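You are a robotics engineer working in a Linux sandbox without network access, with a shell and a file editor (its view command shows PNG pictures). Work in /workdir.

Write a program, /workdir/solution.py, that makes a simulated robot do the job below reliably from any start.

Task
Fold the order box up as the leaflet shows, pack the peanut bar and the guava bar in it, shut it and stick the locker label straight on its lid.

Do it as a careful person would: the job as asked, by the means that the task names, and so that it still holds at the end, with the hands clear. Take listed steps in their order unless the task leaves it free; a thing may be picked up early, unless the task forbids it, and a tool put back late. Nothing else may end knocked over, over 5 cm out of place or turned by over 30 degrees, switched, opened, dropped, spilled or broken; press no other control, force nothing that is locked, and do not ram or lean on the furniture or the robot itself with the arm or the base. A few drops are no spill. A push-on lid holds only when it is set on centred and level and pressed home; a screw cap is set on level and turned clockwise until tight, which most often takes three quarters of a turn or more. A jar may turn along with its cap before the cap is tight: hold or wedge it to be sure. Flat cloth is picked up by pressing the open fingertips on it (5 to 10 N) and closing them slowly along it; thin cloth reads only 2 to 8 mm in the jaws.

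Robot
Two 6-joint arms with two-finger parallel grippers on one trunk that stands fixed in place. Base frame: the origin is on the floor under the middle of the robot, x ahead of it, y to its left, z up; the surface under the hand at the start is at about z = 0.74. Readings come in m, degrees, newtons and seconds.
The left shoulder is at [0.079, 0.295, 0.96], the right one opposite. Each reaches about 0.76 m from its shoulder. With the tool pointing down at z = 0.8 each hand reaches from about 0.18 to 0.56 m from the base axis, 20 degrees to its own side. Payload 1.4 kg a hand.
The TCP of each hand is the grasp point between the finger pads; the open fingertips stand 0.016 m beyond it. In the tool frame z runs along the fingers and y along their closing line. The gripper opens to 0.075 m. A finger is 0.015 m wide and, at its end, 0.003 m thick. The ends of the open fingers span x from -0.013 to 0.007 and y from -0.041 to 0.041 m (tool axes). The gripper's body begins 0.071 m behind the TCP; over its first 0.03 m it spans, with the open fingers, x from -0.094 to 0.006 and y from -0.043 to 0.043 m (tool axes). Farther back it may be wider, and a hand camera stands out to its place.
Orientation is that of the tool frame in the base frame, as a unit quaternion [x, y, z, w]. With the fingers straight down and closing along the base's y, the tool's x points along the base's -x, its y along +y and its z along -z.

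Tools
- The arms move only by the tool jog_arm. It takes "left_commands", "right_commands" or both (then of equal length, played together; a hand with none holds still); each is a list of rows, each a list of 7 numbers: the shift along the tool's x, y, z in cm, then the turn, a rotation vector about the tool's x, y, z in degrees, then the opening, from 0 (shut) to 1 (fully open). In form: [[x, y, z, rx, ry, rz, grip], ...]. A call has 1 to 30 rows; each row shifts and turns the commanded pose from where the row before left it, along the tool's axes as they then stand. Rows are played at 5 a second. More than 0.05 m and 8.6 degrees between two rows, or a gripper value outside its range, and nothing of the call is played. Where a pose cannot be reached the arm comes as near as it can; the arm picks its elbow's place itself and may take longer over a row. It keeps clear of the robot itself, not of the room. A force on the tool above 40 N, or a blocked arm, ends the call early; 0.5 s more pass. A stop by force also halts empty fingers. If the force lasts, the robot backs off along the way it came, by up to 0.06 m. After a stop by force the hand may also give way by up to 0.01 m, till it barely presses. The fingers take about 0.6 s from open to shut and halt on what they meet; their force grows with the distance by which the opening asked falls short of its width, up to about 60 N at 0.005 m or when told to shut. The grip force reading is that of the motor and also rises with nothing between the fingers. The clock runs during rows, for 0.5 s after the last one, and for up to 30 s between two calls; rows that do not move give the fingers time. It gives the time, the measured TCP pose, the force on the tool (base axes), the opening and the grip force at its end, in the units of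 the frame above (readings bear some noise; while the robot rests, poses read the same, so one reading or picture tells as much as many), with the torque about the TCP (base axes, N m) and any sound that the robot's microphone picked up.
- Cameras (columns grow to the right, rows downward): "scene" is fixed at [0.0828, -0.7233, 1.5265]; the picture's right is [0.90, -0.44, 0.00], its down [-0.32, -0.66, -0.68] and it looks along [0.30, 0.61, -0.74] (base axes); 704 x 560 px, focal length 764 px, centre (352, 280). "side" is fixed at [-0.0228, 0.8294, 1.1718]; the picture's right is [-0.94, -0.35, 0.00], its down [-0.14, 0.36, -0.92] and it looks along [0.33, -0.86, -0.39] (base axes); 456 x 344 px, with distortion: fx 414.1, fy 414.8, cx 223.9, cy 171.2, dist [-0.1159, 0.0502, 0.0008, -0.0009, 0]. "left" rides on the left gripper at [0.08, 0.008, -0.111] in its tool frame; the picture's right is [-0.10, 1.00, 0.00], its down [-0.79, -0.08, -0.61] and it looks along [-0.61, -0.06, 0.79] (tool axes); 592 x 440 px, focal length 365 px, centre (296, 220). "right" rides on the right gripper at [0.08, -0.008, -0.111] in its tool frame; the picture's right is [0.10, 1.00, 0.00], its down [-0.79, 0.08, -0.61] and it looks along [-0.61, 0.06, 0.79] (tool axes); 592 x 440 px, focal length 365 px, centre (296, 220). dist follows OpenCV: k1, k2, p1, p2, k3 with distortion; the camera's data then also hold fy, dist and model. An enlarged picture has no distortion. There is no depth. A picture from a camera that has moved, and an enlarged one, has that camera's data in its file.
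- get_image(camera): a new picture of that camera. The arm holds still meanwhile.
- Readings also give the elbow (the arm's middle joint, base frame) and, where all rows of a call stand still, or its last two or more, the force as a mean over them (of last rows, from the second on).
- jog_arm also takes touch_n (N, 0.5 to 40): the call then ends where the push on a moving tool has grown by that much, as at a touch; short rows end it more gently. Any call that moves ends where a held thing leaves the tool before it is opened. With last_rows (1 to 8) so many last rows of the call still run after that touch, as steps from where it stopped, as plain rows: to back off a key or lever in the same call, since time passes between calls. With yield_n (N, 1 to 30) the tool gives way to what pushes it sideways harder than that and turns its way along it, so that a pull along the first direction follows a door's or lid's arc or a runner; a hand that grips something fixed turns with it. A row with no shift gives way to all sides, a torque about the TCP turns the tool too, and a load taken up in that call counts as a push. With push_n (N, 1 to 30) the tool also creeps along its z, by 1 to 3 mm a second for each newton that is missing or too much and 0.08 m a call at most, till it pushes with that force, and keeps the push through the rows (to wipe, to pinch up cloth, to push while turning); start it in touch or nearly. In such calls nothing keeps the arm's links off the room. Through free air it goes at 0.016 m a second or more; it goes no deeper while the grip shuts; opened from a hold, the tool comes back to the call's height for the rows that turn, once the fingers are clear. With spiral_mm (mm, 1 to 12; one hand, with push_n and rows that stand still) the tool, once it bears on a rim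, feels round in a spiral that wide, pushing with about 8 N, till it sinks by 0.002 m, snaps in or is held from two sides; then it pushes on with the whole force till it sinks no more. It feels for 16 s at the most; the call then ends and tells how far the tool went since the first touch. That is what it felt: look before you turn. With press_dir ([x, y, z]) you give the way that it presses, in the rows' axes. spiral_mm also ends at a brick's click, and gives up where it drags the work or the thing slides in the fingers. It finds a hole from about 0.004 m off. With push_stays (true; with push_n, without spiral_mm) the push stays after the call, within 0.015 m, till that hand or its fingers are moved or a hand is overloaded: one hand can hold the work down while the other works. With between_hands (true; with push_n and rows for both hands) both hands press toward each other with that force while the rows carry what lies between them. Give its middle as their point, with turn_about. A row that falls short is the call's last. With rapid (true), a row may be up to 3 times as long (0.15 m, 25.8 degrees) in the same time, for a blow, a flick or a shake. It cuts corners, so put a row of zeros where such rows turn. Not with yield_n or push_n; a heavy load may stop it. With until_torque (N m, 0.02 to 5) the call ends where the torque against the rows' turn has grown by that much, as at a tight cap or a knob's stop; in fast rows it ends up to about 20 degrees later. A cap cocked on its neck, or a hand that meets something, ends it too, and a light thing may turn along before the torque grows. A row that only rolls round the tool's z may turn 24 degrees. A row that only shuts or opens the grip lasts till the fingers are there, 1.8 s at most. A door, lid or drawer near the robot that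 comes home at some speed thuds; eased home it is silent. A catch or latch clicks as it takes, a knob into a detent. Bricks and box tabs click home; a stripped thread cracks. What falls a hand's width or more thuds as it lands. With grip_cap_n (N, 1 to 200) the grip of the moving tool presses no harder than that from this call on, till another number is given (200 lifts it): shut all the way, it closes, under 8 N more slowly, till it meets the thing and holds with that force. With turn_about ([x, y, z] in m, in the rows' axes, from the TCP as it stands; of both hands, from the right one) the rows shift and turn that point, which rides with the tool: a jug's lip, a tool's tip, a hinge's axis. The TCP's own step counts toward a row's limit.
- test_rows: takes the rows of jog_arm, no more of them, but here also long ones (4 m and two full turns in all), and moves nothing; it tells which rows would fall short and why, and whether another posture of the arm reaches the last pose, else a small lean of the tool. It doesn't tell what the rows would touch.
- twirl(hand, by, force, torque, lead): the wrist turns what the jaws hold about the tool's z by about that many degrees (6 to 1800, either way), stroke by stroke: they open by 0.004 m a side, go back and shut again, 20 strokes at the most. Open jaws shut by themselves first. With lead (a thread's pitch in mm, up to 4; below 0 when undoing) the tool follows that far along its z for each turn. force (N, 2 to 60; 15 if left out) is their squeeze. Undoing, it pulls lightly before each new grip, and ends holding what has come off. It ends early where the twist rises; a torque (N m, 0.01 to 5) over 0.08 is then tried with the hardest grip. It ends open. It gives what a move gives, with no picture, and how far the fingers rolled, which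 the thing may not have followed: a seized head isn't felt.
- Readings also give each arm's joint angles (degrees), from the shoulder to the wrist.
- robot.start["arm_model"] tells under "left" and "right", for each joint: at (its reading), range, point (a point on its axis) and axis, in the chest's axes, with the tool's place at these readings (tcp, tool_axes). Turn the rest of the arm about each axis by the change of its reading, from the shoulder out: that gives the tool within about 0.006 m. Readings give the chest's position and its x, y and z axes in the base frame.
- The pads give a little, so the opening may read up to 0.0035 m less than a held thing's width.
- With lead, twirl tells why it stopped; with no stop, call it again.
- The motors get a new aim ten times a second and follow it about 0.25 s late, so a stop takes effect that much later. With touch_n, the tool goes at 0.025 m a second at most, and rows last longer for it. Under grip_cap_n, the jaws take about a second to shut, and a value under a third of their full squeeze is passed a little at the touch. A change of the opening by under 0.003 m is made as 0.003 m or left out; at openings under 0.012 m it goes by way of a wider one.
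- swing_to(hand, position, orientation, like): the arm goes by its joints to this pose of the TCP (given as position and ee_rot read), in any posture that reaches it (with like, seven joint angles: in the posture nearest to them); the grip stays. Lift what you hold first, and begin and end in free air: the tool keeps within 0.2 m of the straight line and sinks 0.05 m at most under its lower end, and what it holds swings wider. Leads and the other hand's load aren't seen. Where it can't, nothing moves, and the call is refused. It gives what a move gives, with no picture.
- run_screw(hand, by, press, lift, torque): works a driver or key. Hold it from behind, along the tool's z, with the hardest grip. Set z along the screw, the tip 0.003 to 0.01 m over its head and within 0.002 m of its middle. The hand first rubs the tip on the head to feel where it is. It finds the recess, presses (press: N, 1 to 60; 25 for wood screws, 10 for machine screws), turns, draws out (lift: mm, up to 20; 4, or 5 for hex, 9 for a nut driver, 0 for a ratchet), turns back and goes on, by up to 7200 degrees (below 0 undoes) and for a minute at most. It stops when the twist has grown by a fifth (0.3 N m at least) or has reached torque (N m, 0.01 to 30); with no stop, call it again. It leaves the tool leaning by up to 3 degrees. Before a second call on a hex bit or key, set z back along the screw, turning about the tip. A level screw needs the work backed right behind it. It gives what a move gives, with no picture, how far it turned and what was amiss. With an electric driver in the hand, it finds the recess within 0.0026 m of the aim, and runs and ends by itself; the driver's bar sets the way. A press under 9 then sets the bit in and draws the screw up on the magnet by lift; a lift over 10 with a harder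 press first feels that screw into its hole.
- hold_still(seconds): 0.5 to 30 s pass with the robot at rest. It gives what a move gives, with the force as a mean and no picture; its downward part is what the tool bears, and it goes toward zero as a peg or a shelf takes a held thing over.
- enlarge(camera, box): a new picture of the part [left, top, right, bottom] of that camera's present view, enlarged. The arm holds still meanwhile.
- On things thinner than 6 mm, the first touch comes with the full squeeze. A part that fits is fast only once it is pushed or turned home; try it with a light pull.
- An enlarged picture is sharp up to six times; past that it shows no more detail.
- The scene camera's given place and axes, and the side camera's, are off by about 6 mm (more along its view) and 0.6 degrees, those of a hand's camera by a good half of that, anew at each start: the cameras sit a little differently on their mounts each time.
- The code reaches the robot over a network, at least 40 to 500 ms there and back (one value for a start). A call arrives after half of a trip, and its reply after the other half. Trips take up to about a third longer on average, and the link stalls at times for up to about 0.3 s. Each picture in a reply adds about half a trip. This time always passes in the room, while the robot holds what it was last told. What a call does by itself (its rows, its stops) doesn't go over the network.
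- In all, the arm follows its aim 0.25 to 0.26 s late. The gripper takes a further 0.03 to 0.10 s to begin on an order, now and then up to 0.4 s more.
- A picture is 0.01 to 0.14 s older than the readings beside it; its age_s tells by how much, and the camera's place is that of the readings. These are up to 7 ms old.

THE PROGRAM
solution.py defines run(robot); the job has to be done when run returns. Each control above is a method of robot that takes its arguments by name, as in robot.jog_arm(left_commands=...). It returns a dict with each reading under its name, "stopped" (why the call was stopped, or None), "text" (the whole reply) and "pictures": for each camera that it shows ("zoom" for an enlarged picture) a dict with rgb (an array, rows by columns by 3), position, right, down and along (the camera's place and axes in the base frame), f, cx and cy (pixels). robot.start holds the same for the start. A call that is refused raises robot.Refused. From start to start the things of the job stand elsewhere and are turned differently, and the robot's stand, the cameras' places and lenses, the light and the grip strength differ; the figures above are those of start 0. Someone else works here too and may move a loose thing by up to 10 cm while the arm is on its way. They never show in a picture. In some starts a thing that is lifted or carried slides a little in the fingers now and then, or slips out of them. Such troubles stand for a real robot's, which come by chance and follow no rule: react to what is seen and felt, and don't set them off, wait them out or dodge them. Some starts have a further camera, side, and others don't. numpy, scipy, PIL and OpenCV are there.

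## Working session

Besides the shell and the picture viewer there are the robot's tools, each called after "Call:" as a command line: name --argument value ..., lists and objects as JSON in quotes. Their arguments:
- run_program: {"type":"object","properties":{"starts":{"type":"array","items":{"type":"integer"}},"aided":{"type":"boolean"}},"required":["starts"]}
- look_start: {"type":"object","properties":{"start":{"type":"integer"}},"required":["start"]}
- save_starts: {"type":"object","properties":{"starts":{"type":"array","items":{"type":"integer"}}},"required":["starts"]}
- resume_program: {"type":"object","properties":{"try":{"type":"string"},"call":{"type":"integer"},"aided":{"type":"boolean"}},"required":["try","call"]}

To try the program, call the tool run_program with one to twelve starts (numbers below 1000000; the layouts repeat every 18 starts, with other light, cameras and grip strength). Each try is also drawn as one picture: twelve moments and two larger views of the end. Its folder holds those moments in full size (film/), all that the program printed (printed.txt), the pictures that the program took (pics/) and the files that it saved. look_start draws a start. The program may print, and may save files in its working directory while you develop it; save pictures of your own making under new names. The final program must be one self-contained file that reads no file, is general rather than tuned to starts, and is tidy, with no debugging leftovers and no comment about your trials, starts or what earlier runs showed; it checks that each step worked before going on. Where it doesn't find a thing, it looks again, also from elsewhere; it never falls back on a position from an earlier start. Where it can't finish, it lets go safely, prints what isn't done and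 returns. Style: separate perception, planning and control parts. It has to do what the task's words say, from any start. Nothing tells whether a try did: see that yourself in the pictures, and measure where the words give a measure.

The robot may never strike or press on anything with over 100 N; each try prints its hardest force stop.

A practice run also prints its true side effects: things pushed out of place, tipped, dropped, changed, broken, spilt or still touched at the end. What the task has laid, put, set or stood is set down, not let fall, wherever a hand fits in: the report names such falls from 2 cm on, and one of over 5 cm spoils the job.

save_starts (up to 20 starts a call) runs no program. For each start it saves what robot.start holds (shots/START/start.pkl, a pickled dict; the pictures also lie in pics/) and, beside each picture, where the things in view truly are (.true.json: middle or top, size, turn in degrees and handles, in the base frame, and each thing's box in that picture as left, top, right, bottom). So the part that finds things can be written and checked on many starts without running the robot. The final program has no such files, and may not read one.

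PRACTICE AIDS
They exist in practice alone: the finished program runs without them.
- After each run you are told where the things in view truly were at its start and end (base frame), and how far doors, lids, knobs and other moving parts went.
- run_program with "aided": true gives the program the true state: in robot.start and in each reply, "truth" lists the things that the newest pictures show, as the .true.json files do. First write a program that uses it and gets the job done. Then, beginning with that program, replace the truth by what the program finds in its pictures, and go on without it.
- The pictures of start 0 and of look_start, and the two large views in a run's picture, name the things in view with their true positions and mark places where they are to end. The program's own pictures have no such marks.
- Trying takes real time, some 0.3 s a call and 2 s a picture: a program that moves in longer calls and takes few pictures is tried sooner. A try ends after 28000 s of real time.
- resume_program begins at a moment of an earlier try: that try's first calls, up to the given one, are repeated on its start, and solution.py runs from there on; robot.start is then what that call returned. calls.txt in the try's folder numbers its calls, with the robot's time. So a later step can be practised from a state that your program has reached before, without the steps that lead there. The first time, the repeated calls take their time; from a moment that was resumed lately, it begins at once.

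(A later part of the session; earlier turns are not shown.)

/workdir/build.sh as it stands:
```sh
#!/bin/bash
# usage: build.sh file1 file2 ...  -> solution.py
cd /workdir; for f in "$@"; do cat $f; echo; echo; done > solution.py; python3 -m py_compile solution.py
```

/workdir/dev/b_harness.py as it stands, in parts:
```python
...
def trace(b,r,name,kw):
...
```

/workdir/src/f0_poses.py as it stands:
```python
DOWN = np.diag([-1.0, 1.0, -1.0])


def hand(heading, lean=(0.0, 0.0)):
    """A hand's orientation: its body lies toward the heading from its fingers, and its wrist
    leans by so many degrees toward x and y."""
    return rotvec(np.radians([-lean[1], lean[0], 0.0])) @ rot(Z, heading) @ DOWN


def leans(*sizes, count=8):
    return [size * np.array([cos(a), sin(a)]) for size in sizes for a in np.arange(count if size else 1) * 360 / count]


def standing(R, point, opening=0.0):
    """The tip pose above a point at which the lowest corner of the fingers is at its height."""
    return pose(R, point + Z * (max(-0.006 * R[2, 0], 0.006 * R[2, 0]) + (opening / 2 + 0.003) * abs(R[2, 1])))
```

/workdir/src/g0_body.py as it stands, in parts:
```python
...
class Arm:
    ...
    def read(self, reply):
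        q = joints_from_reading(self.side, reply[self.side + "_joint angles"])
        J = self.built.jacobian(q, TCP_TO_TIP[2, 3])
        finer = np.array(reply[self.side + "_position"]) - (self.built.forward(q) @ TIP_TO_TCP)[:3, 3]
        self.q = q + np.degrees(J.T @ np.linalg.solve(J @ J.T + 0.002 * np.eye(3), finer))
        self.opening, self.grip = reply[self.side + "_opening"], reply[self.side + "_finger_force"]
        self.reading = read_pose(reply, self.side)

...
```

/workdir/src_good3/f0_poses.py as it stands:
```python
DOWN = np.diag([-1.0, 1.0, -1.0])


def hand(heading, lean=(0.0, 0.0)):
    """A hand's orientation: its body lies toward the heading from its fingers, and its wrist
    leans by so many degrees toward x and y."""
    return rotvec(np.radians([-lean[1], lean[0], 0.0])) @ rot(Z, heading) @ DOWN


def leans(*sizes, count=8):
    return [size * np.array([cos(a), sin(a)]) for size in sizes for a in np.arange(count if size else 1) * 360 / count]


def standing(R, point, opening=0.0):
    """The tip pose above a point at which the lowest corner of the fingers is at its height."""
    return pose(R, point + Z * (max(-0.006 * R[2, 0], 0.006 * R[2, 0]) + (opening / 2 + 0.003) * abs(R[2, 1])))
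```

```bash
cd /workdir && for s in 124_start168 119_start150; do grep "^3 " runs/$s/trace.txt | cut -c1-200; sed -n '/== 3 /,/== 4 /p' runs/$s/log.txt | cut -c1-220; done
```

```text
3 188 r8 |L -60,36,39 e-2,-2,1 p0,0,0 f1,0,-2 F-1,-1,3 o34/0
3 189 r2 |L -58,37,38 e-0,-1,-0 p0,0,0 f0,0,-1 F0,-1,1 o34/0
3 190 r4 |L -58,38,38 e0,-0,-0 p0,0,0 f0,-0,-1 F1,-2,2 o3/27
3 191 r6 |L -57,36,40 e1,-2,2 p0,0,0 f0,0,-2 F5,-4,-2 o3/27
3 192 r2 |L -57,37,39 e0,-1,1 p0,0,0 f0,0,-1 F3,-3,-1 o3/27
3 193 r4 |L -57,36,39 e0,-2,1 p0,0,0 f0,0,-1 F2,-4,0 o34/0
3 194 r1 |L -57,36,39 e0,-2,1 p0,0,0 f0,0,-1 F3,-2,0 o34/0
3 195 r7 |L -60,36,89 e-1,-2,1 p0,0,0 f0,0,-1 F1,1,-4 o34/0
3 206 r12 |L 8,203,-0 e-2,3,-4 p0,0,-22 f0,-0,-21 F2,0,24 o61/0
3 211 r26 |L 8,202,-0 e-1,3,-4 p0,-0,-22 f0,-0,-21 F3,-0,25 o61/0 |R 124,-42,180 e1,0,5 p-1,0,0 f-1,1,-1 F10,3,0 o0/40
3 212 r26 |L 8,203,-0 e-1,3,-4 p1,-0,-22 f1,-0,-21 F-0,-0,25 o61/0 |R 15,-20,48 e-5,-4,-5 p-2,0,-2 f-1,1,-2 F-4,-3,3 o0/41
3 213 r1 |L 8,203,-0 e-1,3,-4 p1,-0,-22 f1,-0,-21 F-2,0,25 o61/0 |R 17,-16,44 e-11,-2,0 p-2,0,-2 f-0,2,-5 F-6,-7,6 o0/41
3 214 r2 |L 8,203,-0 e-1,3,-4 p2,-0,-22 f2,-0,-21 F-3,0,25 o61/0 |R 22,-19,34 e-5,-7,-8 p-4,1,-7 f-4,0,-6 F6,-1,7 o0/41
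3 219 r1 |L 9,201,-0 e-1,2,-4 p2,-1,-22 f2,-0,-21 F0,2,25 o61/0 |R 24,-24,27 e-3,-11,-13 p-5,1,-10 f-6,0,-7 F6,-3,10 o0/41
3 224 r1 |L 9,202,-0 e-1,3,-4 p3,-1,-22 f3,-1,-21 F-0,-0,25 o61/0 |R 24,-24,24 e0,-13,-15 p-5,1,-12 f-6,0,-8 F8,-2,12 o0/40
3 229 r1 |L 9,202,-0 e-1,3,-4 p3,-1,-22 f3,-1,-21 F-3,-2,25 o61/0 |R 24,-26,21 e1,-14,-16 p-5,1,-13 f-7,0,-9 F9,-2,12 o0/41
3 234 r1 |L 9,202,-0 e-1,3,-4 p3,-1,-22 f3,-1,-21 F-5,-2,25 o61/0 |R 25,-26,21 e1,-14,-16 p-5,1,-14 f-7,0,-10 F8,-2,11 o0/41
3 239 r1 |L 9,202,-0 e-1,3,-4 p3,-1,-22 f3,-1,-21 F-4,-1,25 o61/0 |R 23,-28,18 e-1,-16,-19 p-6,1,-15 f-8,-0,-11 F9,-2,13 o0/41
3 244 r3 |L 8,205,-1 e-2,5,-5 p2,-0,-22 f2,-1,-21 F3,1,25 o61/1 |R 9,-44,2 e-18,-29,-35 p-3,1,-8 f-4,-1,1 F4,2,1 o0/41
3 245 dwell |R 8,-44,3 e-19,-29,-35 p-3,1,-8 f-4,-0,0 F5,2,0 o0/41
3 246 r26 |L 6,205,-1 e-3,5,-5 p0,0,-22 f0,-0,-21 F3,-0,24 o60/0 |R 119,-44,183 e3,-2,0 p0,0,0 f-0,1,-0 F-9,-3,-2 o0/41
3 247 r4 |L 6,205,-1 e-3,5,-5 p0,0,-22 f0,-0,-21 F4,1,24 o60/0 |R 117,-100,184 e0,-4,1 p0,0,0 f1,2,-1 F7,2,-1 o0/41
3 248 r10 |L 12,204,46 e2,3,2 p0,0,0 f0,-1,-2 F-0,-2,-4 o61/0
183 297s == 3 back wall (real 448 cpu 39)
183 297s    BOXTO 348,90,-12.0
183 297s  # box_returns L (1, 0, 38) c0.0 
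200 321s    look 0.93 box 349,90,-12.0
200 321s  # back_wall_folds R (60, 0) c3.2  | hold L (10, 200, 1.5, 0) c0.2 
218 350s    look 0.92 back=139 lbe=-5 rbe=-5
223 353s    look 0.91 back=142 lbe=-11 rbe=-11
228 355s    look 0.88 back=144 lbe=-15 rbe=-15(!-10)
233 357s    look 0.90 lbe=-18 rbe=-18
238 359s    look 0.91 back=145
243 362s    look 0.60 E32.7,-7.5,11.2 back=105(!146) lbe=-6(!-22) rbe=-6(!-20)
259 395s    look 0.90 box 293,105,-27.4 front=86? back=84?
263 395s == 4 left back ear (real 626 cpu 63)
3 160 r8 |L -61,38,38 e-3,0,0 p0,0,0 f0,-0,-1 F1,-0,2 o34/0
3 161 r2 |L -58,37,38 e0,-1,-0 p0,0,0 f0,-0,-0 F0,-0,3 o34/0
3 162 r4 |L -57,38,37 e1,-0,-1 p0,0,0 f-0,-0,1 F-1,-1,3 o3/27
3 163 r6 |L -56,37,40 e1,-1,2 p0,0,0 f0,0,-1 F5,-3,-2 o3/27
3 164 r4 |L -56,37,40 e1,-1,2 p0,0,0 f-0,0,-1 F4,-3,-2 o34/0
3 165 r1 |L -56,37,40 e1,-1,2 p0,0,0 f-0,0,-1 F4,-4,-1 o34/0
3 166 r7 |L -58,38,91 e1,-0,3 p0,0,0 f0,0,-2 F0,0,-4 o34/0
3 174 r12 |L 8,203,-0 e-2,3,-4 p0,0,-22 f-0,-0,-21 F1,-2,24 o61/0
3 178 r26 |L 8,203,-1 e-2,3,-4 p0,-0,-22 f0,-0,-21 F-1,-1,26 o61/0 |R 113,-40,184 e2,1,5 p-1,0,0 f-1,0,-1 F9,2,-1 o0/41
3 179 r26 |L 8,203,-1 e-1,3,-4 p1,-0,-22 f1,-0,-21 F-2,-1,24 o61/0 |R 18,-15,44 e-10,-1,0 p-2,0,-2 f-0,2,-4 F-6,-8,5 o0/41
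3 180 r2 |L 8,203,-0 e-1,3,-4 p2,-0,-22 f2,-0,-21 F-4,0,25 o61/0 |R 22,-17,35 e-5,-4,-7 p-4,1,-7 f-4,0,-5 F5,-0,8 o0/41
3 184 r1 |L 8,201,-0 e-1,3,-4 p2,-0,-22 f2,-1,-21 F-1,-0,24 o61/0 |R 24,-23,28 e-2,-10,-13 p-5,1,-10 f-5,0,-7 F8,-2,10 o0/41
3 188 r1 |L 8,202,-0 e-1,3,-4 p3,-1,-22 f3,-1,-21 F-2,2,28 o61/1 |R 18,-29,19 e-7,-16,-20 p-5,1,-12 f-6,0,-8 F7,-3,10 o0/40
3 192 r2 |L 9,206,-1 e-3,6,-5 p2,-0,-22 f2,-1,-21 F-2,0,25 o61/0 |R -6,-52,3 e-39,-31,-38 p-3,1,-7 f-1,1,0 F7,4,-1 o0/41
3 193 dwell |R -7,-52,3 e-40,-30,-37 p-3,1,-7 f-1,1,0 F6,4,0 o0/41
3 194 r26 |L 8,206,-1 e-4,6,-5 p0,0,-22 f0,-0,-21 F1,-0,25 o60/0 |R 111,-42,183 e2,-1,-0 p0,0,0 f-0,0,0 F-8,-3,-2 o0/40
3 195 r5 |L 8,206,-1 e-4,6,-5 p0,0,-22 f0,-0,-21 F2,1,25 o60/0 |R 118,-98,184 e1,-1,1 p0,0,0 f0,1,-1 F7,3,-0 o0/41
3 196 r10 |L 14,206,45 e3,5,1 p0,0,0 f0,-1,-2 F-0,-1,-3 o61/0
3 211 r8 |L -62,38,40 e-2,1,2 p0,0,0 f0,-2,-4 F0,2,3 o34/0
3 212 r2 |L -60,38,38 e-0,1,-0 p0,0,0 f0,-2,-3 F0,1,2 o34/0
3 213 r4 |L -60,37,37 e-1,-0,-1 p0,0,0 f0,-0,-1 F2,1,1 o3/27
3 214 r16 |L -62,38,40 e-2,-0,2 p0,0,0 f1,-1,-2 F-5,3,2 o3/26
3 215 r2 |L -60,38,39 e-1,-0,1 p0,0,0 f1,-1,-2 F-5,2,2 o3/27
3 216 r4 |L -60,38,39 e-1,0,1 p0,0,0 f1,-1,-3 F-1,0,-0 o34/0
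3 217 r1 |L -60,38,39 e-1,0,1 p0,0,0 f1,-1,-3 F0,0,0 o34/0
3 218 r7 |L -63,57,88 e1,2,2 p0,0,0 f1,-2,-3 F-1,-1,-4 o34/0
3 226 r12 |L 8,204,-0 e-2,4,-4 p0,0,-22 f0,-0,-21 F-0,1,24 o60/0
3 230 r26 |L 8,204,-0 e-2,4,-4 p0,-0,-22 f0,-0,-21 F-3,-0,26 o60/0 |R -80,-42,130 e-3,-0,-1 p-1,0,-1 f0,0,-1 F7,2,-1 o0/41
3 231 r13 |L 8,204,-0 e-2,3,-4 p1,-0,-22 f1,-0,-21 F-2,-0,26 o60/0 |R 16,-11,43 e-12,1,-0 p-2,0,-2 f-0,0,-3 F-6,-3,4 o0/41
3 232 r2 |L 8,204,-0 e-2,4,-4 p2,-0,-22 f2,-0,-21 F-0,1,26 o60/0 |R 14,-12,39 e-12,0,-3 p-4,0,-7 f-2,-0,-7 F6,3,5 o0/41
3 236 r1 |L 9,202,0 e-1,4,-4 p2,-0,-22 f2,-0,-21 F-3,-1,25 o60/0 |R 11,-14,34 e-12,-2,-5 p-5,0,-10 f-3,0,-10 F8,0,11 o0/41
3 240 r1 |L 9,202,0 e-1,4,-4 p2,-0,-22 f2,-0,-21 F-1,0,25 o60/0 |R 8,-14,31 e-12,-2,-6 p-5,0,-11 f-3,-0,-11 F9,1,9 o0/41
3 244 r2 |L 9,202,0 e-2,3,-4 p1,-0,-22 f1,-0,-21 F0,-1,24 o60/0 |R 11,-14,31 e-9,-2,-5 p-2,0,-6 f-1,-0,-5 F6,-0,4 o0/41
3 245 dwell |R 11,-14,31 e-9,-2,-5 p-2,0,-6 f-1,-0,-5 F6,1,5 o0/41
3 246 r26 |L 8,202,-0 e-3,4,-4 p0,0,-22 f-0,-0,-21 F1,0,25 o60/0 |R 96,-43,185 e3,-1,-1 p0,0,0 f-1,-0,0 F-10,-3,-1 o0/41
3 247 r5 |L 8,202,-0 e-3,4,-4 p0,0,-22 f-0,-0,-21 F0,2,25 o60/0 |R 110,-98,188 e3,-1,4 p0,0,0 f-0,1,-0 F11,2,0 o0/40
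3 248 r10 |L 10,200,46 e-0,2,2 p0,0,0 f1,-1,-2 F-1,0,-3 o60/0
156 284s == 3 back wall (real 455 cpu 45)
156 284s    BOXTO 348,95,-12.0
156 284s  # box_returns L (1, 0, 38) c0.0 
170 307s    look 0.96 box 349,96,-11.5 front=86
170 307s  # back_wall_folds R (60, 0) c3.2  | hold L (10, 200, 1.5, 0) c0.2 
183 334s    look 0.88 back=139 lbe=-5 rbe=-5(!2)
187 336s    look 0.88 back=141 lbe=-10 rbe=-10(!-2)
191 338s    look 0.72 box 335,99,-14.8 E25.4,-8.5,8.2 back=121(!141) lbe=-1 rbe=-1(!-15)
204 369s    look 0.91 box 278,119,-31.3 back=79?
207 369s    BOXTO 388,90,0.0
207 369s  # box_returns L (-1, 20, 38) c0.2 
222 412s    look 0.94 box 384,90,-0.8 back=77?
222 412s  # back_wall_folds R (-30, 0) c1.3  | hold L (10, 200, 1.5, 0) c0.2 
235 438s    look 0.98 back=139 lid=3 lbe=-6 rbe=-6
239 440s    look 0.96 back=144 lbe=-14 rbe=-14
243 442s    look 0.96 back=147 lbe=-22 rbe=-22
253 474s    look 0.94 back=87? lbe=-14? rbe=-13
253 474s == 4 left back ear (real 706 cpu 69)
```

```bash
cd /workdir && python3 - <<'EOF'
import glob,re
for run in ('107','112','119','124'):
  for d in sorted(glob.glob(f'runs/{run}_start*')):
    try: log=open(d+'/log.txt').read()
    except: continue
    m=re.search(r'== 3 .*?(?:== 4 |$)',log,re.S)
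    if not m: continue
    w=re.findall(r'# back_wall_folds (.*?)\s+\| hold (\w)',m[0]); b=re.findall(r'BOXTO (\S+)',m[0])
    best=None
    for l in open(d+'/trace.txt'):
        if l.startswith('3 '):
            for part in l.split('|')[1:]:
                q=part.split()
                if w and q[0]==w[0][0][0]:
                    p=[float(x) for x in q[3][1:].split(',')]
                    if best is None or p[2]<best[0]: best=(p[2],' '.join(q[1:5]))
    print(d[5:].replace('start',''),int(d.split('start')[1])%18,[x[0] for x in w],b,best and best[1])
EOF
```

```text
107_103 13 ['R (-30, 0) c2.1'] ['372,30,-12.0'] 13,-15,29 e-8,-2,-8 p-4,1,-11 f-4,-1,-9
107_105 15 ['L (30, 0) c2.1'] ['372,30,12.0'] 14,14,31 e-8,1,-6 p-4,-1,-11 f-4,1,-10
107_106 16 ['R (90, 0) c7.3 table:4@1 leaflet:10@2'] ['332,30,0.0'] 7,-18,33 e-13,-6,-4 p-4,0,-10 f-2,1,-12
107_109 1 ['L (30, 0) c6.0'] ['332,105,12.0'] 12,12,32 e-9,-2,-4 p-4,-1,-11 f-3,1,-9
107_110 2 ['L (30, 0) c5.7'] ['372,55,12.0'] 10,13,30 e-11,-1,-7 p-5,-1,-11 f-5,3,-9
107_113 5 ['R (-30, 15) c4.6 rw:4@3'] [] 9,-12,31 e-12,-0,-6 p-5,0,-11 f-3,-2,-10
107_117 9 ['L (30, 0) c2.1'] ['356,70,12.0'] 10,15,32 e-12,1,-5 p-5,-1,-11 f-3,-0,-11
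107_118 10 ['R (-30, 0) c2.1'] ['368,105,-12.0'] 14,-15,30 e-7,-2,-7 p-5,1,-11 f-4,-0,-10
107_125 17 ['R (-30, 0) c2.1'] ['368,105,-12.0'] 14,-16,29 e-9,-3,-8 p-5,1,-12 f-4,-1,-10
107_94 4 ['L (30, 0) c2.4'] ['352,30,12.0'] 13,13,31 e-8,-1,-6 p-4,-1,-11 f-4,2,-8
112_116 8 ['R (90, 0) c3.9'] ['332,30,0.0'] 5,-15,33 e-15,-3,-3 p-4,0,-10 f-2,1,-11
112_118 10 ['R (-30, 0) c2.1'] ['368,105,-12.0'] 14,-15,30 e-7,-1,-7 p-5,1,-11 f-4,-2,-10
112_120 12 ['L (0, 30) c8.9 lw:2@3', 'L (30, 30) c6.4 lw:0@3'] [] 14,12,31 e-6,-1,-5 p-4,-0,-10 f-3,1,-8
112_126 0 ['L (-90, 0) c3.8'] [] 8,15,35 e-12,2,-2 p-4,-0,-10 f-3,-1,-12
112_127 1 ['R (-30, 0) c2.2'] ['352,135,-12.0'] 15,-18,29 e-7,-5,-8 p-5,1,-11 f-4,1,-11
112_128 2 ['L (30, 15) c4.3 lw:4@3'] [] 13,11,32 e-7,-1,-4 p-4,-0,-10 f-4,1,-9
112_129 3 ['R (-30, 0) c2.1'] ['388,70,-12.0'] 11,-15,30 e-11,-1,-7 p-4,1,-11 f-4,-1,-10
112_131 5 ['R (-30, 15) c4.3 rw:4@3'] [] 9,-15,32 e-13,-3,-5 p-5,-0,-12 f-4,-0,-11
112_133 7 ['L (30, 0) c2.1'] ['372,30,12.0'] 14,15,35 e-9,1,-4 p-4,-1,-10 f-3,-1,-10
112_137 11 ['R (-30, 0) c4.6', 'R (-30, 0) c1.7'] ['372,100,-12.0'] 7,-17,26 e-14,-3,-11 p-5,1,-13 f-4,-2,-11
112_140 14 ['L (30, 0) c2.4'] ['372,30,12.0'] 9,15,33 e-12,0,-3 p-4,-1,-11 f-3,-0,-11
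119_150 6 ['R (60, 0) c3.2', 'R (-30, 0) c1.3'] ['348,95,-12.0', '388,90,0.0'] 18,-29,19 e-7,-16,-20 p-5,1,-12 f-6,0,-8
119_154 10 ['R (-30, 0) c2.1'] ['368,105,-12.0'] 14,-15,28 e-8,-1,-9 p-5,1,-11 f-4,-1,-10
119_155 11 ['R (-30, 0) c2.1'] ['372,105,-12.0'] 12,-14,34 e-10,0,-5 p-5,1,-10 f-3,-1,-9
119_158 14 ['L (30, 0) c2.6'] ['372,30,12.0'] 11,15,30 e-10,1,-7 p-4,-1,-11 f-4,1,-9
119_159 15 ['L (30, 0) c2.1'] ['372,30,12.0'] 8,13,31 e-12,-1,-5 p-4,-1,-12 f-4,1,-10
119_161 17 ['R (-30, 0) c2.1'] ['364,105,-12.0'] 14,-15,30 e-8,-1,-7 p-5,1,-11 f-4,-1,-10
119_162 0 ['L (-90, 0) c3.7'] [] 8,15,34 e-13,2,-3 p-4,-0,-10 f-3,-1,-12
119_163 1 ['R (-30, 0) c2.3'] ['352,135,-12.0'] 14,-17,26 e-7,-4,-10 p-4,1,-12 f-4,-1,-10
119_164 2 ['R (-30, 0) c2.4'] ['372,90,-12.0'] 15,-15,29 e-6,-2,-7 p-4,1,-11 f-4,-0,-10
119_170 8 ['R (90, 0) c4.7'] ['332,30,0.0'] 4,-15,34 e-16,-3,-3 p-4,-0,-10 f-2,0,-12
124_156 12 ['L (30, 0) c2.2'] ['372,35,12.0'] 14,14,30 e-7,1,-7 p-5,-1,-11 f-4,1,-10
124_157 13 ['L (30, 0) c2.1'] ['372,30,12.0'] 13,14,31 e-8,1,-6 p-4,-1,-11 f-4,1,-9
124_159 15 ['L (30, 0) c2.1'] ['372,30,12.0'] 6,14,31 e-14,-1,-6 p-5,-1,-12 f-4,1,-10
124_165 3 ['R (90, 0) c4.1'] [] 9,-15,34 e-12,-2,-2 p-4,0,-10 f-3,1,-12
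124_166 4 ['L (30, 0) c2.9'] ['352,30,12.0'] 13,16,30 e-8,2,-7 p-4,-1,-11 f-4,1,-10
124_167 5 ['R (-30, 15) c4.5 rw:4@3'] [] 12,-13,30 e-9,-1,-7 p-5,0,-11 f-4,-1,-10
124_168 6 ['R (60, 0) c3.2'] ['348,90,-12.0'] 23,-28,18 e-1,-16,-19 p-6,1,-15 f-8,-0,-11
124_169 7 ['L (30, 0) c2.1'] ['372,30,12.0'] 11,14,31 e-10,0,-6 p-4,-1,-11 f-4,1,-10
124_171 9 ['L (30, 0) c2.1'] ['360,35,12.0'] 10,18,29 e-11,4,-8 p-5,-1,-12 f-4,-1,-11
124_172 10 ['R (-30, 0) c2.1'] ['368,105,-12.0'] 14,-15,29 e-7,-1,-8 p-4,1,-11 f-4,-1,-9
124_174 12 ['L (30, 0) c2.1'] ['372,35,12.0'] 14,15,31 e-7,2,-6 p-4,-1,-11 f-4,0,-10
124_178 16 ['R (90, 0) c4.9'] ['332,30,0.0'] 10,-18,35 e-12,-6,-3 p-4,0,-9 f-2,1,-11
```

```bash
cd /workdir && python3 - <<'EOF'
import glob,re,collections
out=collections.defaultdict(list)
for run in ('107','112','119','124'):
  for d in sorted(glob.glob(f'runs/{run}_start*')):
    try: log=open(d+'/log.txt').read()
    except: continue
    m=re.search(r'== 2 .*?(?:== 3 |$)',log,re.S)
    if not m: continue
    w=re.findall(r'# front_wall_folds (.*?) c.*\| hold (\w)',m[0])
    ez=[]
    for l in open(d+'/trace.txt'):
        if l.startswith('2 '):
            for part in l.split('|')[1:]:
                q=part.split()
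                if w and q[0]==w[0][0][0] and float(q[3][1:].split(',')[2])<-5: ez.append(int(q[2][1:].split(',')[2]))
    if w: out[w[0][0]].append(min(ez))
for k,v in out.items(): print(k,v)
EOF
echo; python3 - <<'EOF'
# which variants are used by each kind of move, and FAIL lines right after them
import glob,re,collections
use=collections.defaultdict(lambda: collections.Counter())
for run in ('112','119','124'):
  for d in sorted(glob.glob(f'/workdir/runs/{run}_start*')):
    last=None
    for l in open(d+'/log.txt'):
        m=re.search(r'# (\w+) ([LR]) (.*?) c-?\d',l)
        if m: last=m.groups(); use[m[1]][m[2]+m[3].replace(' ','')]+=1
        if 'FAIL' in l: print(d[14:],last,l.split(' ',2)[2].strip()[:110])
EOF
```

```text
L (-60, (-12, 25), 40) [-4, -2, -6, -2, -1, -2, -3, -3, -2, -2, -5, -2, -3]
L (-90, (-12, 25), 40) [-5, -2, -3, -4, -3]
R (90, (-12, -25), -40) [-2, -4, -3, -3, -4, -4, -4, -5, -4, -4, -4]
L (-60, (-25, 25), 40) [-2, -2]
L (-90, (-12, 0), 40) [-3]
R (60, (-25, -25), -40) [-1]
R (60, (-12, -25), -40) [-4, -3, -4, -2]
L (90, (-12, 25), 40) [-4, -4, -3, -5, -6, -2, -4]

112_start116 ('top_presses', 'R', '10') FAIL the tabs didn't click into their slots ['roll_side']
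112_start120 ('first_folds', 'L', '(-30, 1, 0)') FAIL the finger slipped off the front edge ['break_creases']
112_start120 ('first_folds', 'L', '(-30, 1, 8)') FAIL out of the arm's reach ['break_creases', 'prepare', 'approached', 'approach', 'travel', '_travel', 'way']
112_start128 ('bar_shifts', 'L', '((0, 0), 0.4099999999999999, 0.41500000000000015)') FAIL the peanut bar slipped out of the fingers ['break_creases', 'place_blank', 'shift_bar', 'carry_bar']
112_start128 ('bar_packs', 'L', '(-36, 0)') FAIL the peanut bar slipped out of the fingers ['pack', 'carry_bar']
112_start128 ('bar_packs', 'L', '(-36, 0)') FAIL the peanut bar isn't seen ['pack', 'locate']
112_start128 ('bar_packs', 'L', '(-36, 0)') FAIL the peanut bar isn't seen ['pack', 'locate']
112_start131 ('bar_packs', 'L', '(-36, 0)') FAIL the peanut bar isn't in the fingers ['pack', 'carry_bar']
112_start131 ('lid_shuts', 'L', '25') FAIL the tuck flap isn't bent far enough ['shut_lid']
112_start142 ('first_folds', 'L', '(70, 1, 8)') FAIL no arm reaches there ['raise_wall', 'prepare', 'best_with_hold', 'ranked']
112_start142 ('first_folds', 'L', '(70, 1, 8)') FAIL no arm reaches there ['raise_wall', 'prepare', 'best_with_hold', 'ranked']
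112_start142 ('first_folds', 'L', '(70, 1, 8)') FAIL no arm reaches there ['raise_wall', 'prepare', 'best_with_hold', 'ranked']
119_start150 ('side_rolls', 'R', '(1, 24, -10, 45)') FAIL a move stopped in row 13 (right hand): the force on the tool passed its limit at 42 N (the readings are f
119_start155 ('side_rolls', 'R', '(1, 24, -10, 34)') FAIL a move stopped in row 8 (right hand): the force on the tool passed its limit at 40 N (the readings are fr
119_start156 ('first_folds', 'L', '(-30, 1, 0)') FAIL the finger slipped off the front edge ['break_creases']
119_start156 ('first_folds', 'L', '(-30, 1, 8)') FAIL the finger slipped off the front edge ['break_creases']
119_start156 ('first_folds', 'L', '(-50, 1, 0)') FAIL the finger slipped off the front edge ['break_creases']
119_start157 ('bar_shifts', 'L', '((-15, 0), 0.5599999999999998, 0.265)') FAIL the guava bar isn't in the fingers ['break_creases', 'place_blank', 'shift_bar', 'carry_bar']
119_start157 ('bar_shifts', 'L', '((-15, 0), 0.5299999999999998, 0.24)') FAIL the guava bar isn't in the fingers ['break_creases', 'place_blank', 'shift_bar', 'carry_bar']
119_start157 ('bar_shifts', 'L', '((-15, 0), 0.5599999999999998, 0.24)') FAIL the guava bar isn't in the fingers ['break_creases', 'place_blank', 'shift_bar', 'carry_bar']
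119_start159 ('side_rolls', 'R', '(1, 24, -10, 45)') FAIL a move stopped in row 13 (right hand): the force on the tool passed its limit at 44 N (the readings are f
119_start159 ('bar_packs', 'L', '(-36, 0)') FAIL the guava bar isn't in the fingers ['pack', 'carry_bar']
119_start159 ('bar_packs', 'L', '(-30, 0)') FAIL the guava bar isn't in the fingers ['pack', 'carry_bar']
119_start159 ('bar_packs', 'L', '(-36, 0)') FAIL the guava bar isn't in the fingers ['pack', 'carry_bar']
119_start161 ('bar_shifts', 'L', '((0, 0), 0.4399999999999999, 0.41500000000000015)') FAIL the guava bar isn't in the fingers ['break_creases', 'place_blank', 'shift_bar', 'carry_bar']
119_start161 ('side_rolls', 'R', '(1, 24, -10, 34)') FAIL a move stopped in row 13 (right hand): the force on the tool passed its limit at 81 N (the readings are f
119_start162 ('side_rolls', 'R', '(1, 24, -10, 45)') FAIL a move stopped in row 13 (right hand): the force on the tool passed its limit at 80 N (the readings are f
119_start163 ('side_rolls', 'L', '(-1, 24, -10, 45)') FAIL a move stopped in row 13 (left hand): the force on the tool passed its limit at 49 N (the readings are fr
119_start164 ('lid_shuts', 'L', '25') FAIL the tuck flap isn't bent far enough ['shut_lid']
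119_start170 ('side_rolls', 'L', '(-1, 24, -10, 45)') FAIL a move stopped in row 13 (left hand): the force on the tool passed its limit at 54 N (the readings are fr
124_start156 ('first_folds', 'L', '(-30, 1, 0)') FAIL the finger slipped off the front edge ['break_creases']
124_start169 ('bar_shifts', 'L', '((0, 0), 0.4099999999999999, 0.3650000000000001)') FAIL the peanut bar isn't in the fingers ['break_creases', 'place_blank', 'shift_bar', 'carry_bar']
124_start171 ('bar_packs', 'L', '(-36, 0)') FAIL the peanut bar isn't in the fingers ['pack', 'carry_bar']
124_start174 ('first_folds', 'L', '(-30, 1, 0)') FAIL the finger slipped off the front edge ['break_creases']
124_start178 ('lid_shuts', 'L', '25') FAIL the tuck flap isn't bent far enough ['shut_lid']
```

```bash
cd /workdir && cat dry.py; cat dryall.sh; cat lib.py | head -30; sed -n 195,239p dev/b_harness.py | cut -c1-240; ls runs/124_start168 | head -40 | tr '\n' ' '
```

```text
import sys,os,types; os.chdir('/workdir/tmp')
m=types.ModuleType('sol'); sys.modules['sol']=m; G=m.__dict__; exec(compile(open('/workdir/solution.py').read(),'solution.py','exec'),G)
G['DRY']=True; G['run'](object())
cd /workdir; export MALLOC_MMAP_THRESHOLD_=1000000000 MALLOC_TRIM_THRESHOLD_=1000000000 OMP_NUM_THREADS=1 OPENBLAS_NUM_THREADS=1; (python3 off.py tmp/dryall.py ${1:-0 1 2 3 4 5 6 7 8} > tmp/d1.txt &  python3 off.py tmp/dryall.py ${2:-9 10 11 12 13 14 15 16 17} > tmp/d2.txt; wait); cat tmp/d1.txt tmp/d2.txt
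import sys; sys.path.insert(0,'/workdir')
for f in open('/workdir/bx.sh').read().split('build.sh')[1].split()[:-1]: exec(compile(open('/workdir/'+f).read(),f,'exec'))
from mont import mont
from plot import plot,grid
ROBOT=None
    def persistent_id(s,o):
        if isinstance(o,type) and globals().get(o.__name__) is o and o.__module__==Body.__module__: return o.__name__
        if o is ROBOT: return 'ROBOT'
class Uk(pickle.Unpickler):
    def persistent_load(s,i): return globals()[i]
def logged(act):
    def f():
        try: act()
        except Failure as e: log('  FAIL',e,[x.name for x in traceback.extract_tb(e.__traceback__) if x.name not in('f','_','<lambda>','expect')]); raise
    return f
def stages_loop(job):
    global TRIES
    st=job.stages()
    while V.stage<len(st) and V.stage!=STOP:
        what,act,done=st[V.stage]
        if not DRY: L,V.looks=V.looks,[]; Pk(open(f'ck_{V.stage}.pkl','wb')).dump((job,V)); V.looks=L
        log(f'== {V.stage} {what}'+('' if DRY else f' (real {time.time()-T0:.0f} cpu {time.process_time():.0f})'))
        job.attempt(logged(act),done); V.stage+=1
def final():
    for c in JOB.eyes.fixed: JOB.eyes.view(c,around(JOB.world.box[:3,3]+.04*Z,.12))
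    B,A=trueangles(JOB.world); L=V.truth['locker label']
    return 'label '+rr(apply(inv(B),L['centre'])*1e3)+' yaw %.0f tilt %d'%(wrap(L['yaw']+90-yawof(B),180),L['tilt'])+''.join(f' {ab(n)}={A[n]:.0f}' for n in A if abs(A[n]-90)>2.5 and n!='bottom')
def refresh(j):
    b=j.hands.body; b.robot=D(); b.robot.start={'pictures':j.eyes.first}; j.hands.rests={s:j.hands._rests(s) for s in SIDES}; b.robot=ROBOT; j.__dict__.setdefault('label_taken',False); j.hands.__dict__.setdefault('last_way',(None,None)); j.
def run(robot):
    global ROBOT,JOB,V,T0,STOP; ROBOT=robot; dev_init(); T0=time.time()
    try:
        if RESUME:
            C=[(Uk(open('/workdir/runs/%s/ck_%d.pkl'%(r[0].replace('_','_start'),r[1]),'rb')).load(),r) for r in RESUME]
            (JOB,V),r=min(C,key=lambda c:abs(c[0][1].t-robot.start['t'])+100*sum(np.abs((a.reading@TIP_TO_TCP)[:3,3]-robot.start.get(s+'_position',0)).sum() for s,a in c[0][0].hands.arms.items())); refresh(JOB); log('resumed',r,robot.start[
            if len(r)>2: STOP=r[2]
        else: note(robot.start); JOB=Job(robot)
        globals().get('main',stages_loop)(JOB); log('DONE' if STOP is None else 'STOPPED')
    except Exception as e: log('EXC',repr(e),[(f.name,f.lineno) for f in traceback.extract_tb(e.__traceback__) if f.name not in('f','_','<lambda>')][2:])
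    if V.stage>19 and SHUT and V.G is not None: log('FINAL',final())
    log(f'end real {time.time()-T0:.0f} cpu {time.process_time():.0f} pics {len(V.pics)}'); pickle.dump(dict(looks=V.looks,pics=V.pics,places=V.places),open('looks.pkl','wb'))
def dry(S,show=True,edge=None):
    global JOB,expect,ROBOT; dev_init(); OUT.clear(); ROBOT=R=D(); R.start=pickle.load(open(f'/workdir/shots/{S}/start.pkl','rb')); R.Refused=KeyError
    job=JOB=Job(R); w=job.world; V.truth={k:dict(v,n=0) for k,v in start_truth(S).items()}; w.box=truebox(w)[0]
    w.bars={n:truething(n) for n in BARS}; w.label=truething('label'); w.table_edge,w.leaflet=pickle.load(open('/workdir/tmp/lay.pkl','rb'))[S]
    job.surveyed=True; V.stage=1; expect=lambda c,o:None; job.hands.park(*SIDES)
    try: stages_loop(job)
    except Failure as e: log('EXC',e)
    log('t=%.0f calls %d'%(V.t,V.n))
    if show: print('\n'.join(OUT))
calls.txt ck_0.pkl ck_1.pkl ck_10.pkl ck_11.pkl ck_12.pkl ck_13.pkl ck_14.pkl ck_15.pkl ck_16.pkl ck_17.pkl ck_18.pkl ck_19.pkl ck_2.pkl ck_20.pkl ck_21.pkl ck_3.pkl ck_4.pkl ck_5.pkl ck_6.pkl ck_7.pkl ck_8.pkl ck_9.pkl film film.png log.txt looks.pkl pics printed.txt solution.py trace.txt 
```

```bash
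cd /workdir && cat off.py; cat tmp/dryall.py; sed -n '/^def hand/,/^def /p' src/f0_poses.py; cat src/d_plan.py | sed -n '/^class Planner/,$p' | head -150
```

```text
# offline: python3 off.py script.py  (runs script inside the namespace of the current sources)
import sys,os,types,glob; src=open(sys.argv[1]).read() if len(sys.argv)>1 and sys.argv[1]!='-' else sys.stdin.read(); os.chdir('/workdir/tmp'); sys.path.insert(0,'/workdir')
m=types.ModuleType('sol'); sys.modules['sol']=m; G=m.__dict__
for f in sorted(glob.glob('/workdir/src/*.py'))+sorted(glob.glob('/workdir/dev/*.py')): exec(compile(open(f).read(),f,'exec'),G)
G['DRY']=True; G['ROBOT']=object(); G['ARGS']=sys.argv[2:]; exec(src,G)
for S in map(int,ARGS):
    try: dry(S,False)
    except Exception as e: OUT.append('EXC '+repr(e)+str(traceback.extract_tb(e.__traceback__)[-1]))
    open(f'dry{S}.txt','w').write('\n'.join(OUT)); o=[]
    for l in OUT:
        c=re.search(r' c(\d+\.\d)',l)
        if (c and float(c[1])>4.5 or re.search('FAIL|WAY|why|EXC',l)) and l not in o: o.append(l)
    print(f'S{S} shifts',sum('bar_shifts' in l for l in OUT),'boxto',sum('BOXTO' in l for l in OUT),'slides',sum('slide_blank L' in l for l in OUT),OUT[-1]+''.join('\n  '+l[:150] for l in o[:4]),flush=True)
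def hand(heading, lean=(0.0, 0.0)):
    """A hand's orientation: its body lies toward the heading from its fingers, and its wrist
    leans by so many degrees toward x and y."""
    return rotvec(np.radians([-lean[1], lean[0], 0.0])) @ rot(Z, heading) @ DOWN


def leans(*sizes, count=8):
class Planner:
    def __init__(self, world, arms):
        self.world, self.arms = world, arms
        self.random = np.random.default_rng(0)
        self.setbacks = []  # the side and variant of each move that has failed at the present stage

    def obstacles(self, step):
        world = self.world
        blocks = dict(world.blocks(), shelf=SHELF)
        if world.box is not None:
            frames = panel_frames({**world.angles, **step.angles}, world.box if step.box is None else step.box)
            blocks.update({name: panel_block(name, frame) for name, frame in frames.items()})
        return blocks

    def gaps(self, balls, step, touched):
        """The room that each posture leaves to each obstacle at a step. Fingers may meet the touched ones,
        and their ends may come close to whatever lies flat."""
        gaps = {"table": (balls[0][..., FINGER_ENDS:, 2] - balls[1][FINGER_ENDS:]).min(axis=-1) - TABLE}
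        blocks = {"table": Block(np.eye(4), np.zeros(3), 0.012)}
        for name, block in self.obstacles(step).items():
            flat = block.frame[2, 3] + np.abs(block.frame[2, :3]) @ block.half < TABLE + 0.006
            if not flat:
                blocks[name] = block
                gaps[name] = block.gaps(balls)[..., FINGER_ENDS if touched is None else FINGERS * (name in touched):].min(axis=-1)
        return gaps, blocks

    def as_read(self, side, q, pushes=None):
        """The joint angles that the robot reads in true postures, or that it is asked for to push there."""
        lead = 0.0 if pushes is None else np.einsum("...i,...ij", pushes, AS_BUILT[side].give(q))
        return q - self.arms[side].model.offsets + lead

    def own_room(self, side, q, openings, pushes=None):
        """The room between each posture and the robot's stand, as the robot itself reckons it."""
        balls = arm_balls(AS_BUILT[side], self.as_read(side, q, pushes), openings)
        return np.minimum(SHELF.gaps(balls).min(axis=-1), SHOULDERS[side].gaps(balls)[..., :HAND].min(axis=-1))

    def costs(self, side, tips, openings, pushes, steps, touched):
        """How cramped each row of tip poses is, apart from the other arm; and its joint angles."""
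        chain = self.arms[side].chain
        q = chain.inverse(tips)
        margin = np.minimum(joint_margin(self.as_read(side, q)), joint_margin(self.as_read(side, q, pushes)) + 3).min(axis=1)
        leaps = np.nan_to_num(np.abs(np.diff(q, axis=1)))[:, [not step.check for step in steps[:q.shape[1] - 1]]]
        steady = leaps.max(axis=(1, 2), initial=0) < 120
        able = np.flatnonzero((margin > 0) & steady)
        costs = np.full(len(tips), np.inf)
        if len(able):
            openings = np.broadcast_to(openings, q.shape[:2])[able]
            middles, radii = arm_balls(chain, q[able], openings)
            worst = {}
            for i, step in enumerate(steps):
                gaps, blocks = self.gaps((middles[:, min(i, middles.shape[1] - 1)], radii), step, touched)
                for name, block in blocks.items():
                    worst[name] = np.maximum(worst.get(name, 0), block.weight * crowding(gaps[name], block.berth))
            own = self.own_room(side, q[able], openings, pushes[able]).min(axis=1)
            total = sum(worst.values()) + 1.5 * crowding(margin[able], 12.0) + 6 * crowding(own, 0.025)
            costs[able] = np.where(own > STAND_ROOM, total, np.inf)
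        return costs, q

    def ranked(self, moves, touched):
        """The moves that can be made, cheapest first, each with its joint angles."""
        found = []
        for side in SIDES:
            own = [move for move in moves if move.side == side]
            if own:
                tips, openings, pushes = map(np.array, zip(*(columns(move.steps) for move in own)))
                costs, q = self.costs(side, tips, openings, pushes, own[0].steps, touched)
                costs += [self.setbacks.count((side, move.variant)) for move in own]
                found += [(replace(m, cost=m.cost + c), j) for m, c, j in zip(own, costs, q) if np.isfinite(c)]
        if not found:
            raise Failure("no arm reaches there")
        return sorted(found, key=lambda entry: entry[0].cost)

    def between_arms(self, side, q, openings, other_q, other_openings, pushes=None, other_pushes=None, berth=ARM_BERTH):
        """The cost of each posture of one arm beside all the given postures of the other."""
        other = OTHER[side]
        true = ball_gaps(arm_balls(self.arms[side].chain, q, openings),
                         arm_balls(self.arms[other].chain, other_q, other_openings))
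        read = ball_gaps(arm_balls(AS_BUILT[side], self.as_read(side, q), openings),
                         arm_balls(AS_BUILT[other], self.as_read(other, other_q), other_openings))
        if pushes is not None:
            read = np.minimum(read, ball_gaps(arm_balls(AS_BUILT[side], self.as_read(side, q, pushes), openings),
                                              arm_balls(AS_BUILT[other], self.as_read(other, other_q, other_pushes), other_openings)))
        return 6 * crowding(np.minimum(true, read), berth) + 20 * (read < ARM_ROOM)

    def best(self, moves, touched, limit=TOO_CRAMPED):
        move = self.ranked(moves, touched)[0][0]
        if move.cost > limit:
            raise Failure("there is no room for the hand")
        return move

    def least_cost(self, moves, touched, holds=None):
        try:
            return (self.best_with_hold(moves, touched, holds) if holds else self.ranked(moves, touched)[0])[0].cost
        except Failure:
            return np.inf

    def best_beside(self, moves, touched, other, berth=ARM_BERTH):
        """The best move that keeps clear of the other hand's."""
        tips, spans, forces = columns(other.steps)
        other_q, best = self.arms[other.side].chain.inverse(tips), None
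        for move, q in self.ranked(moves, touched)[:150]:
            if best and move.cost >= best.cost:
                break
            _, openings, pushes = columns(move.steps)
            cost = move.cost + self.between_arms(move.side, q, openings, other_q, spans, pushes, forces, berth).max()
            if best is None or cost < best.cost:
                best = replace(move, cost=cost)
        return best

    def best_with_hold(self, moves, touched, holds):
        """The best move together with a way for the other hand to hold the box down meanwhile."""
        ranked, least, best = self.ranked(moves, touched), TOO_CRAMPED, None
        for side in sorted(SIDES, key=lambda side: side != ranked[0][0].side):
            own = [entry for entry in ranked if entry[0].side == side and entry[0].cost < least][:25]
            options = [hold for hold in holds if hold.side != side]
            if not own or not options:
                continue
            states = options[0].steps[-1:] + [step for step in own[0][0].steps if step.angles and step.box is None]
            tips, spans, pushes = columns([hold.steps[-1] for hold in options])
            costs, q = self.costs(OTHER[side], tips[:, None], spans[:, None], pushes[:, None], states, options[0].pinches)
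            costs += [hold.cost for hold in options]
            for move, joints in own:
                twist = np.max([np.abs(np.cross(step.tip[:3, 3] - tips[:, :3, 3], step.push)[:, 2]) for step in move.steps], 0)
                totals, (_, openings, forces) = move.cost + costs + (twist / (0.35 + 3 * spans)) ** 4, columns(move.steps)
                for batch in np.array_split(np.argsort(totals)[:150], 15):
                    batch = batch[totals[batch] < least]
                    if not len(batch):
                        break
                    total = totals[batch] + self.between_arms(OTHER[side], q[batch, 0], spans[batch], joints, openings, pushes[0], forces)
                    if total.min() < least:
                        least, best = total.min(), (replace(move, cost=total.min()), options[batch[total.argmin()]])
        if best is None:
            raise Failure("the box can't be held there")
        return best

    def way(self, side, goal, opening, load=None):
        """Tip poses that lead through free air from where the arm is aimed to the goal."""
        arm, other = self.arms[side], self.arms[OTHER[side]]
        ends = arm.chain.inverse(np.array([arm.aim, goal]))
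        if np.isnan(ends).any():
            raise Failure("out of the arm's reach")
        s = np.linspace(0, 1, 25)[:, None]
        bends = np.hstack([6.75 * s * (1 - s) ** 2, 6.75 * s ** 2 * (1 - s)])
        straight = arm.chain.forward(ends[0] + s * (ends[1] - ends[0]))
        length = np.linalg.norm(np.diff(straight[:, :3, 3], axis=0), axis=1).sum()
        best, reach = (np.inf, np.zeros((2, 3)), None), min(0.06, 0.01 + length / 3)
        detours = np.array([[Z * a, Z * b] for a, b in ((0, 0), (1, 1), (2, 0.3), (0.3, 2), (2, 2))]) * reach * 0.6
        for tolerated in [0.4] * 4 + [2.0] * 8:
            q = arm.chain.inverse(shifted(straight, bends @ detours))
            for detour, path in zip(detours, q):
```

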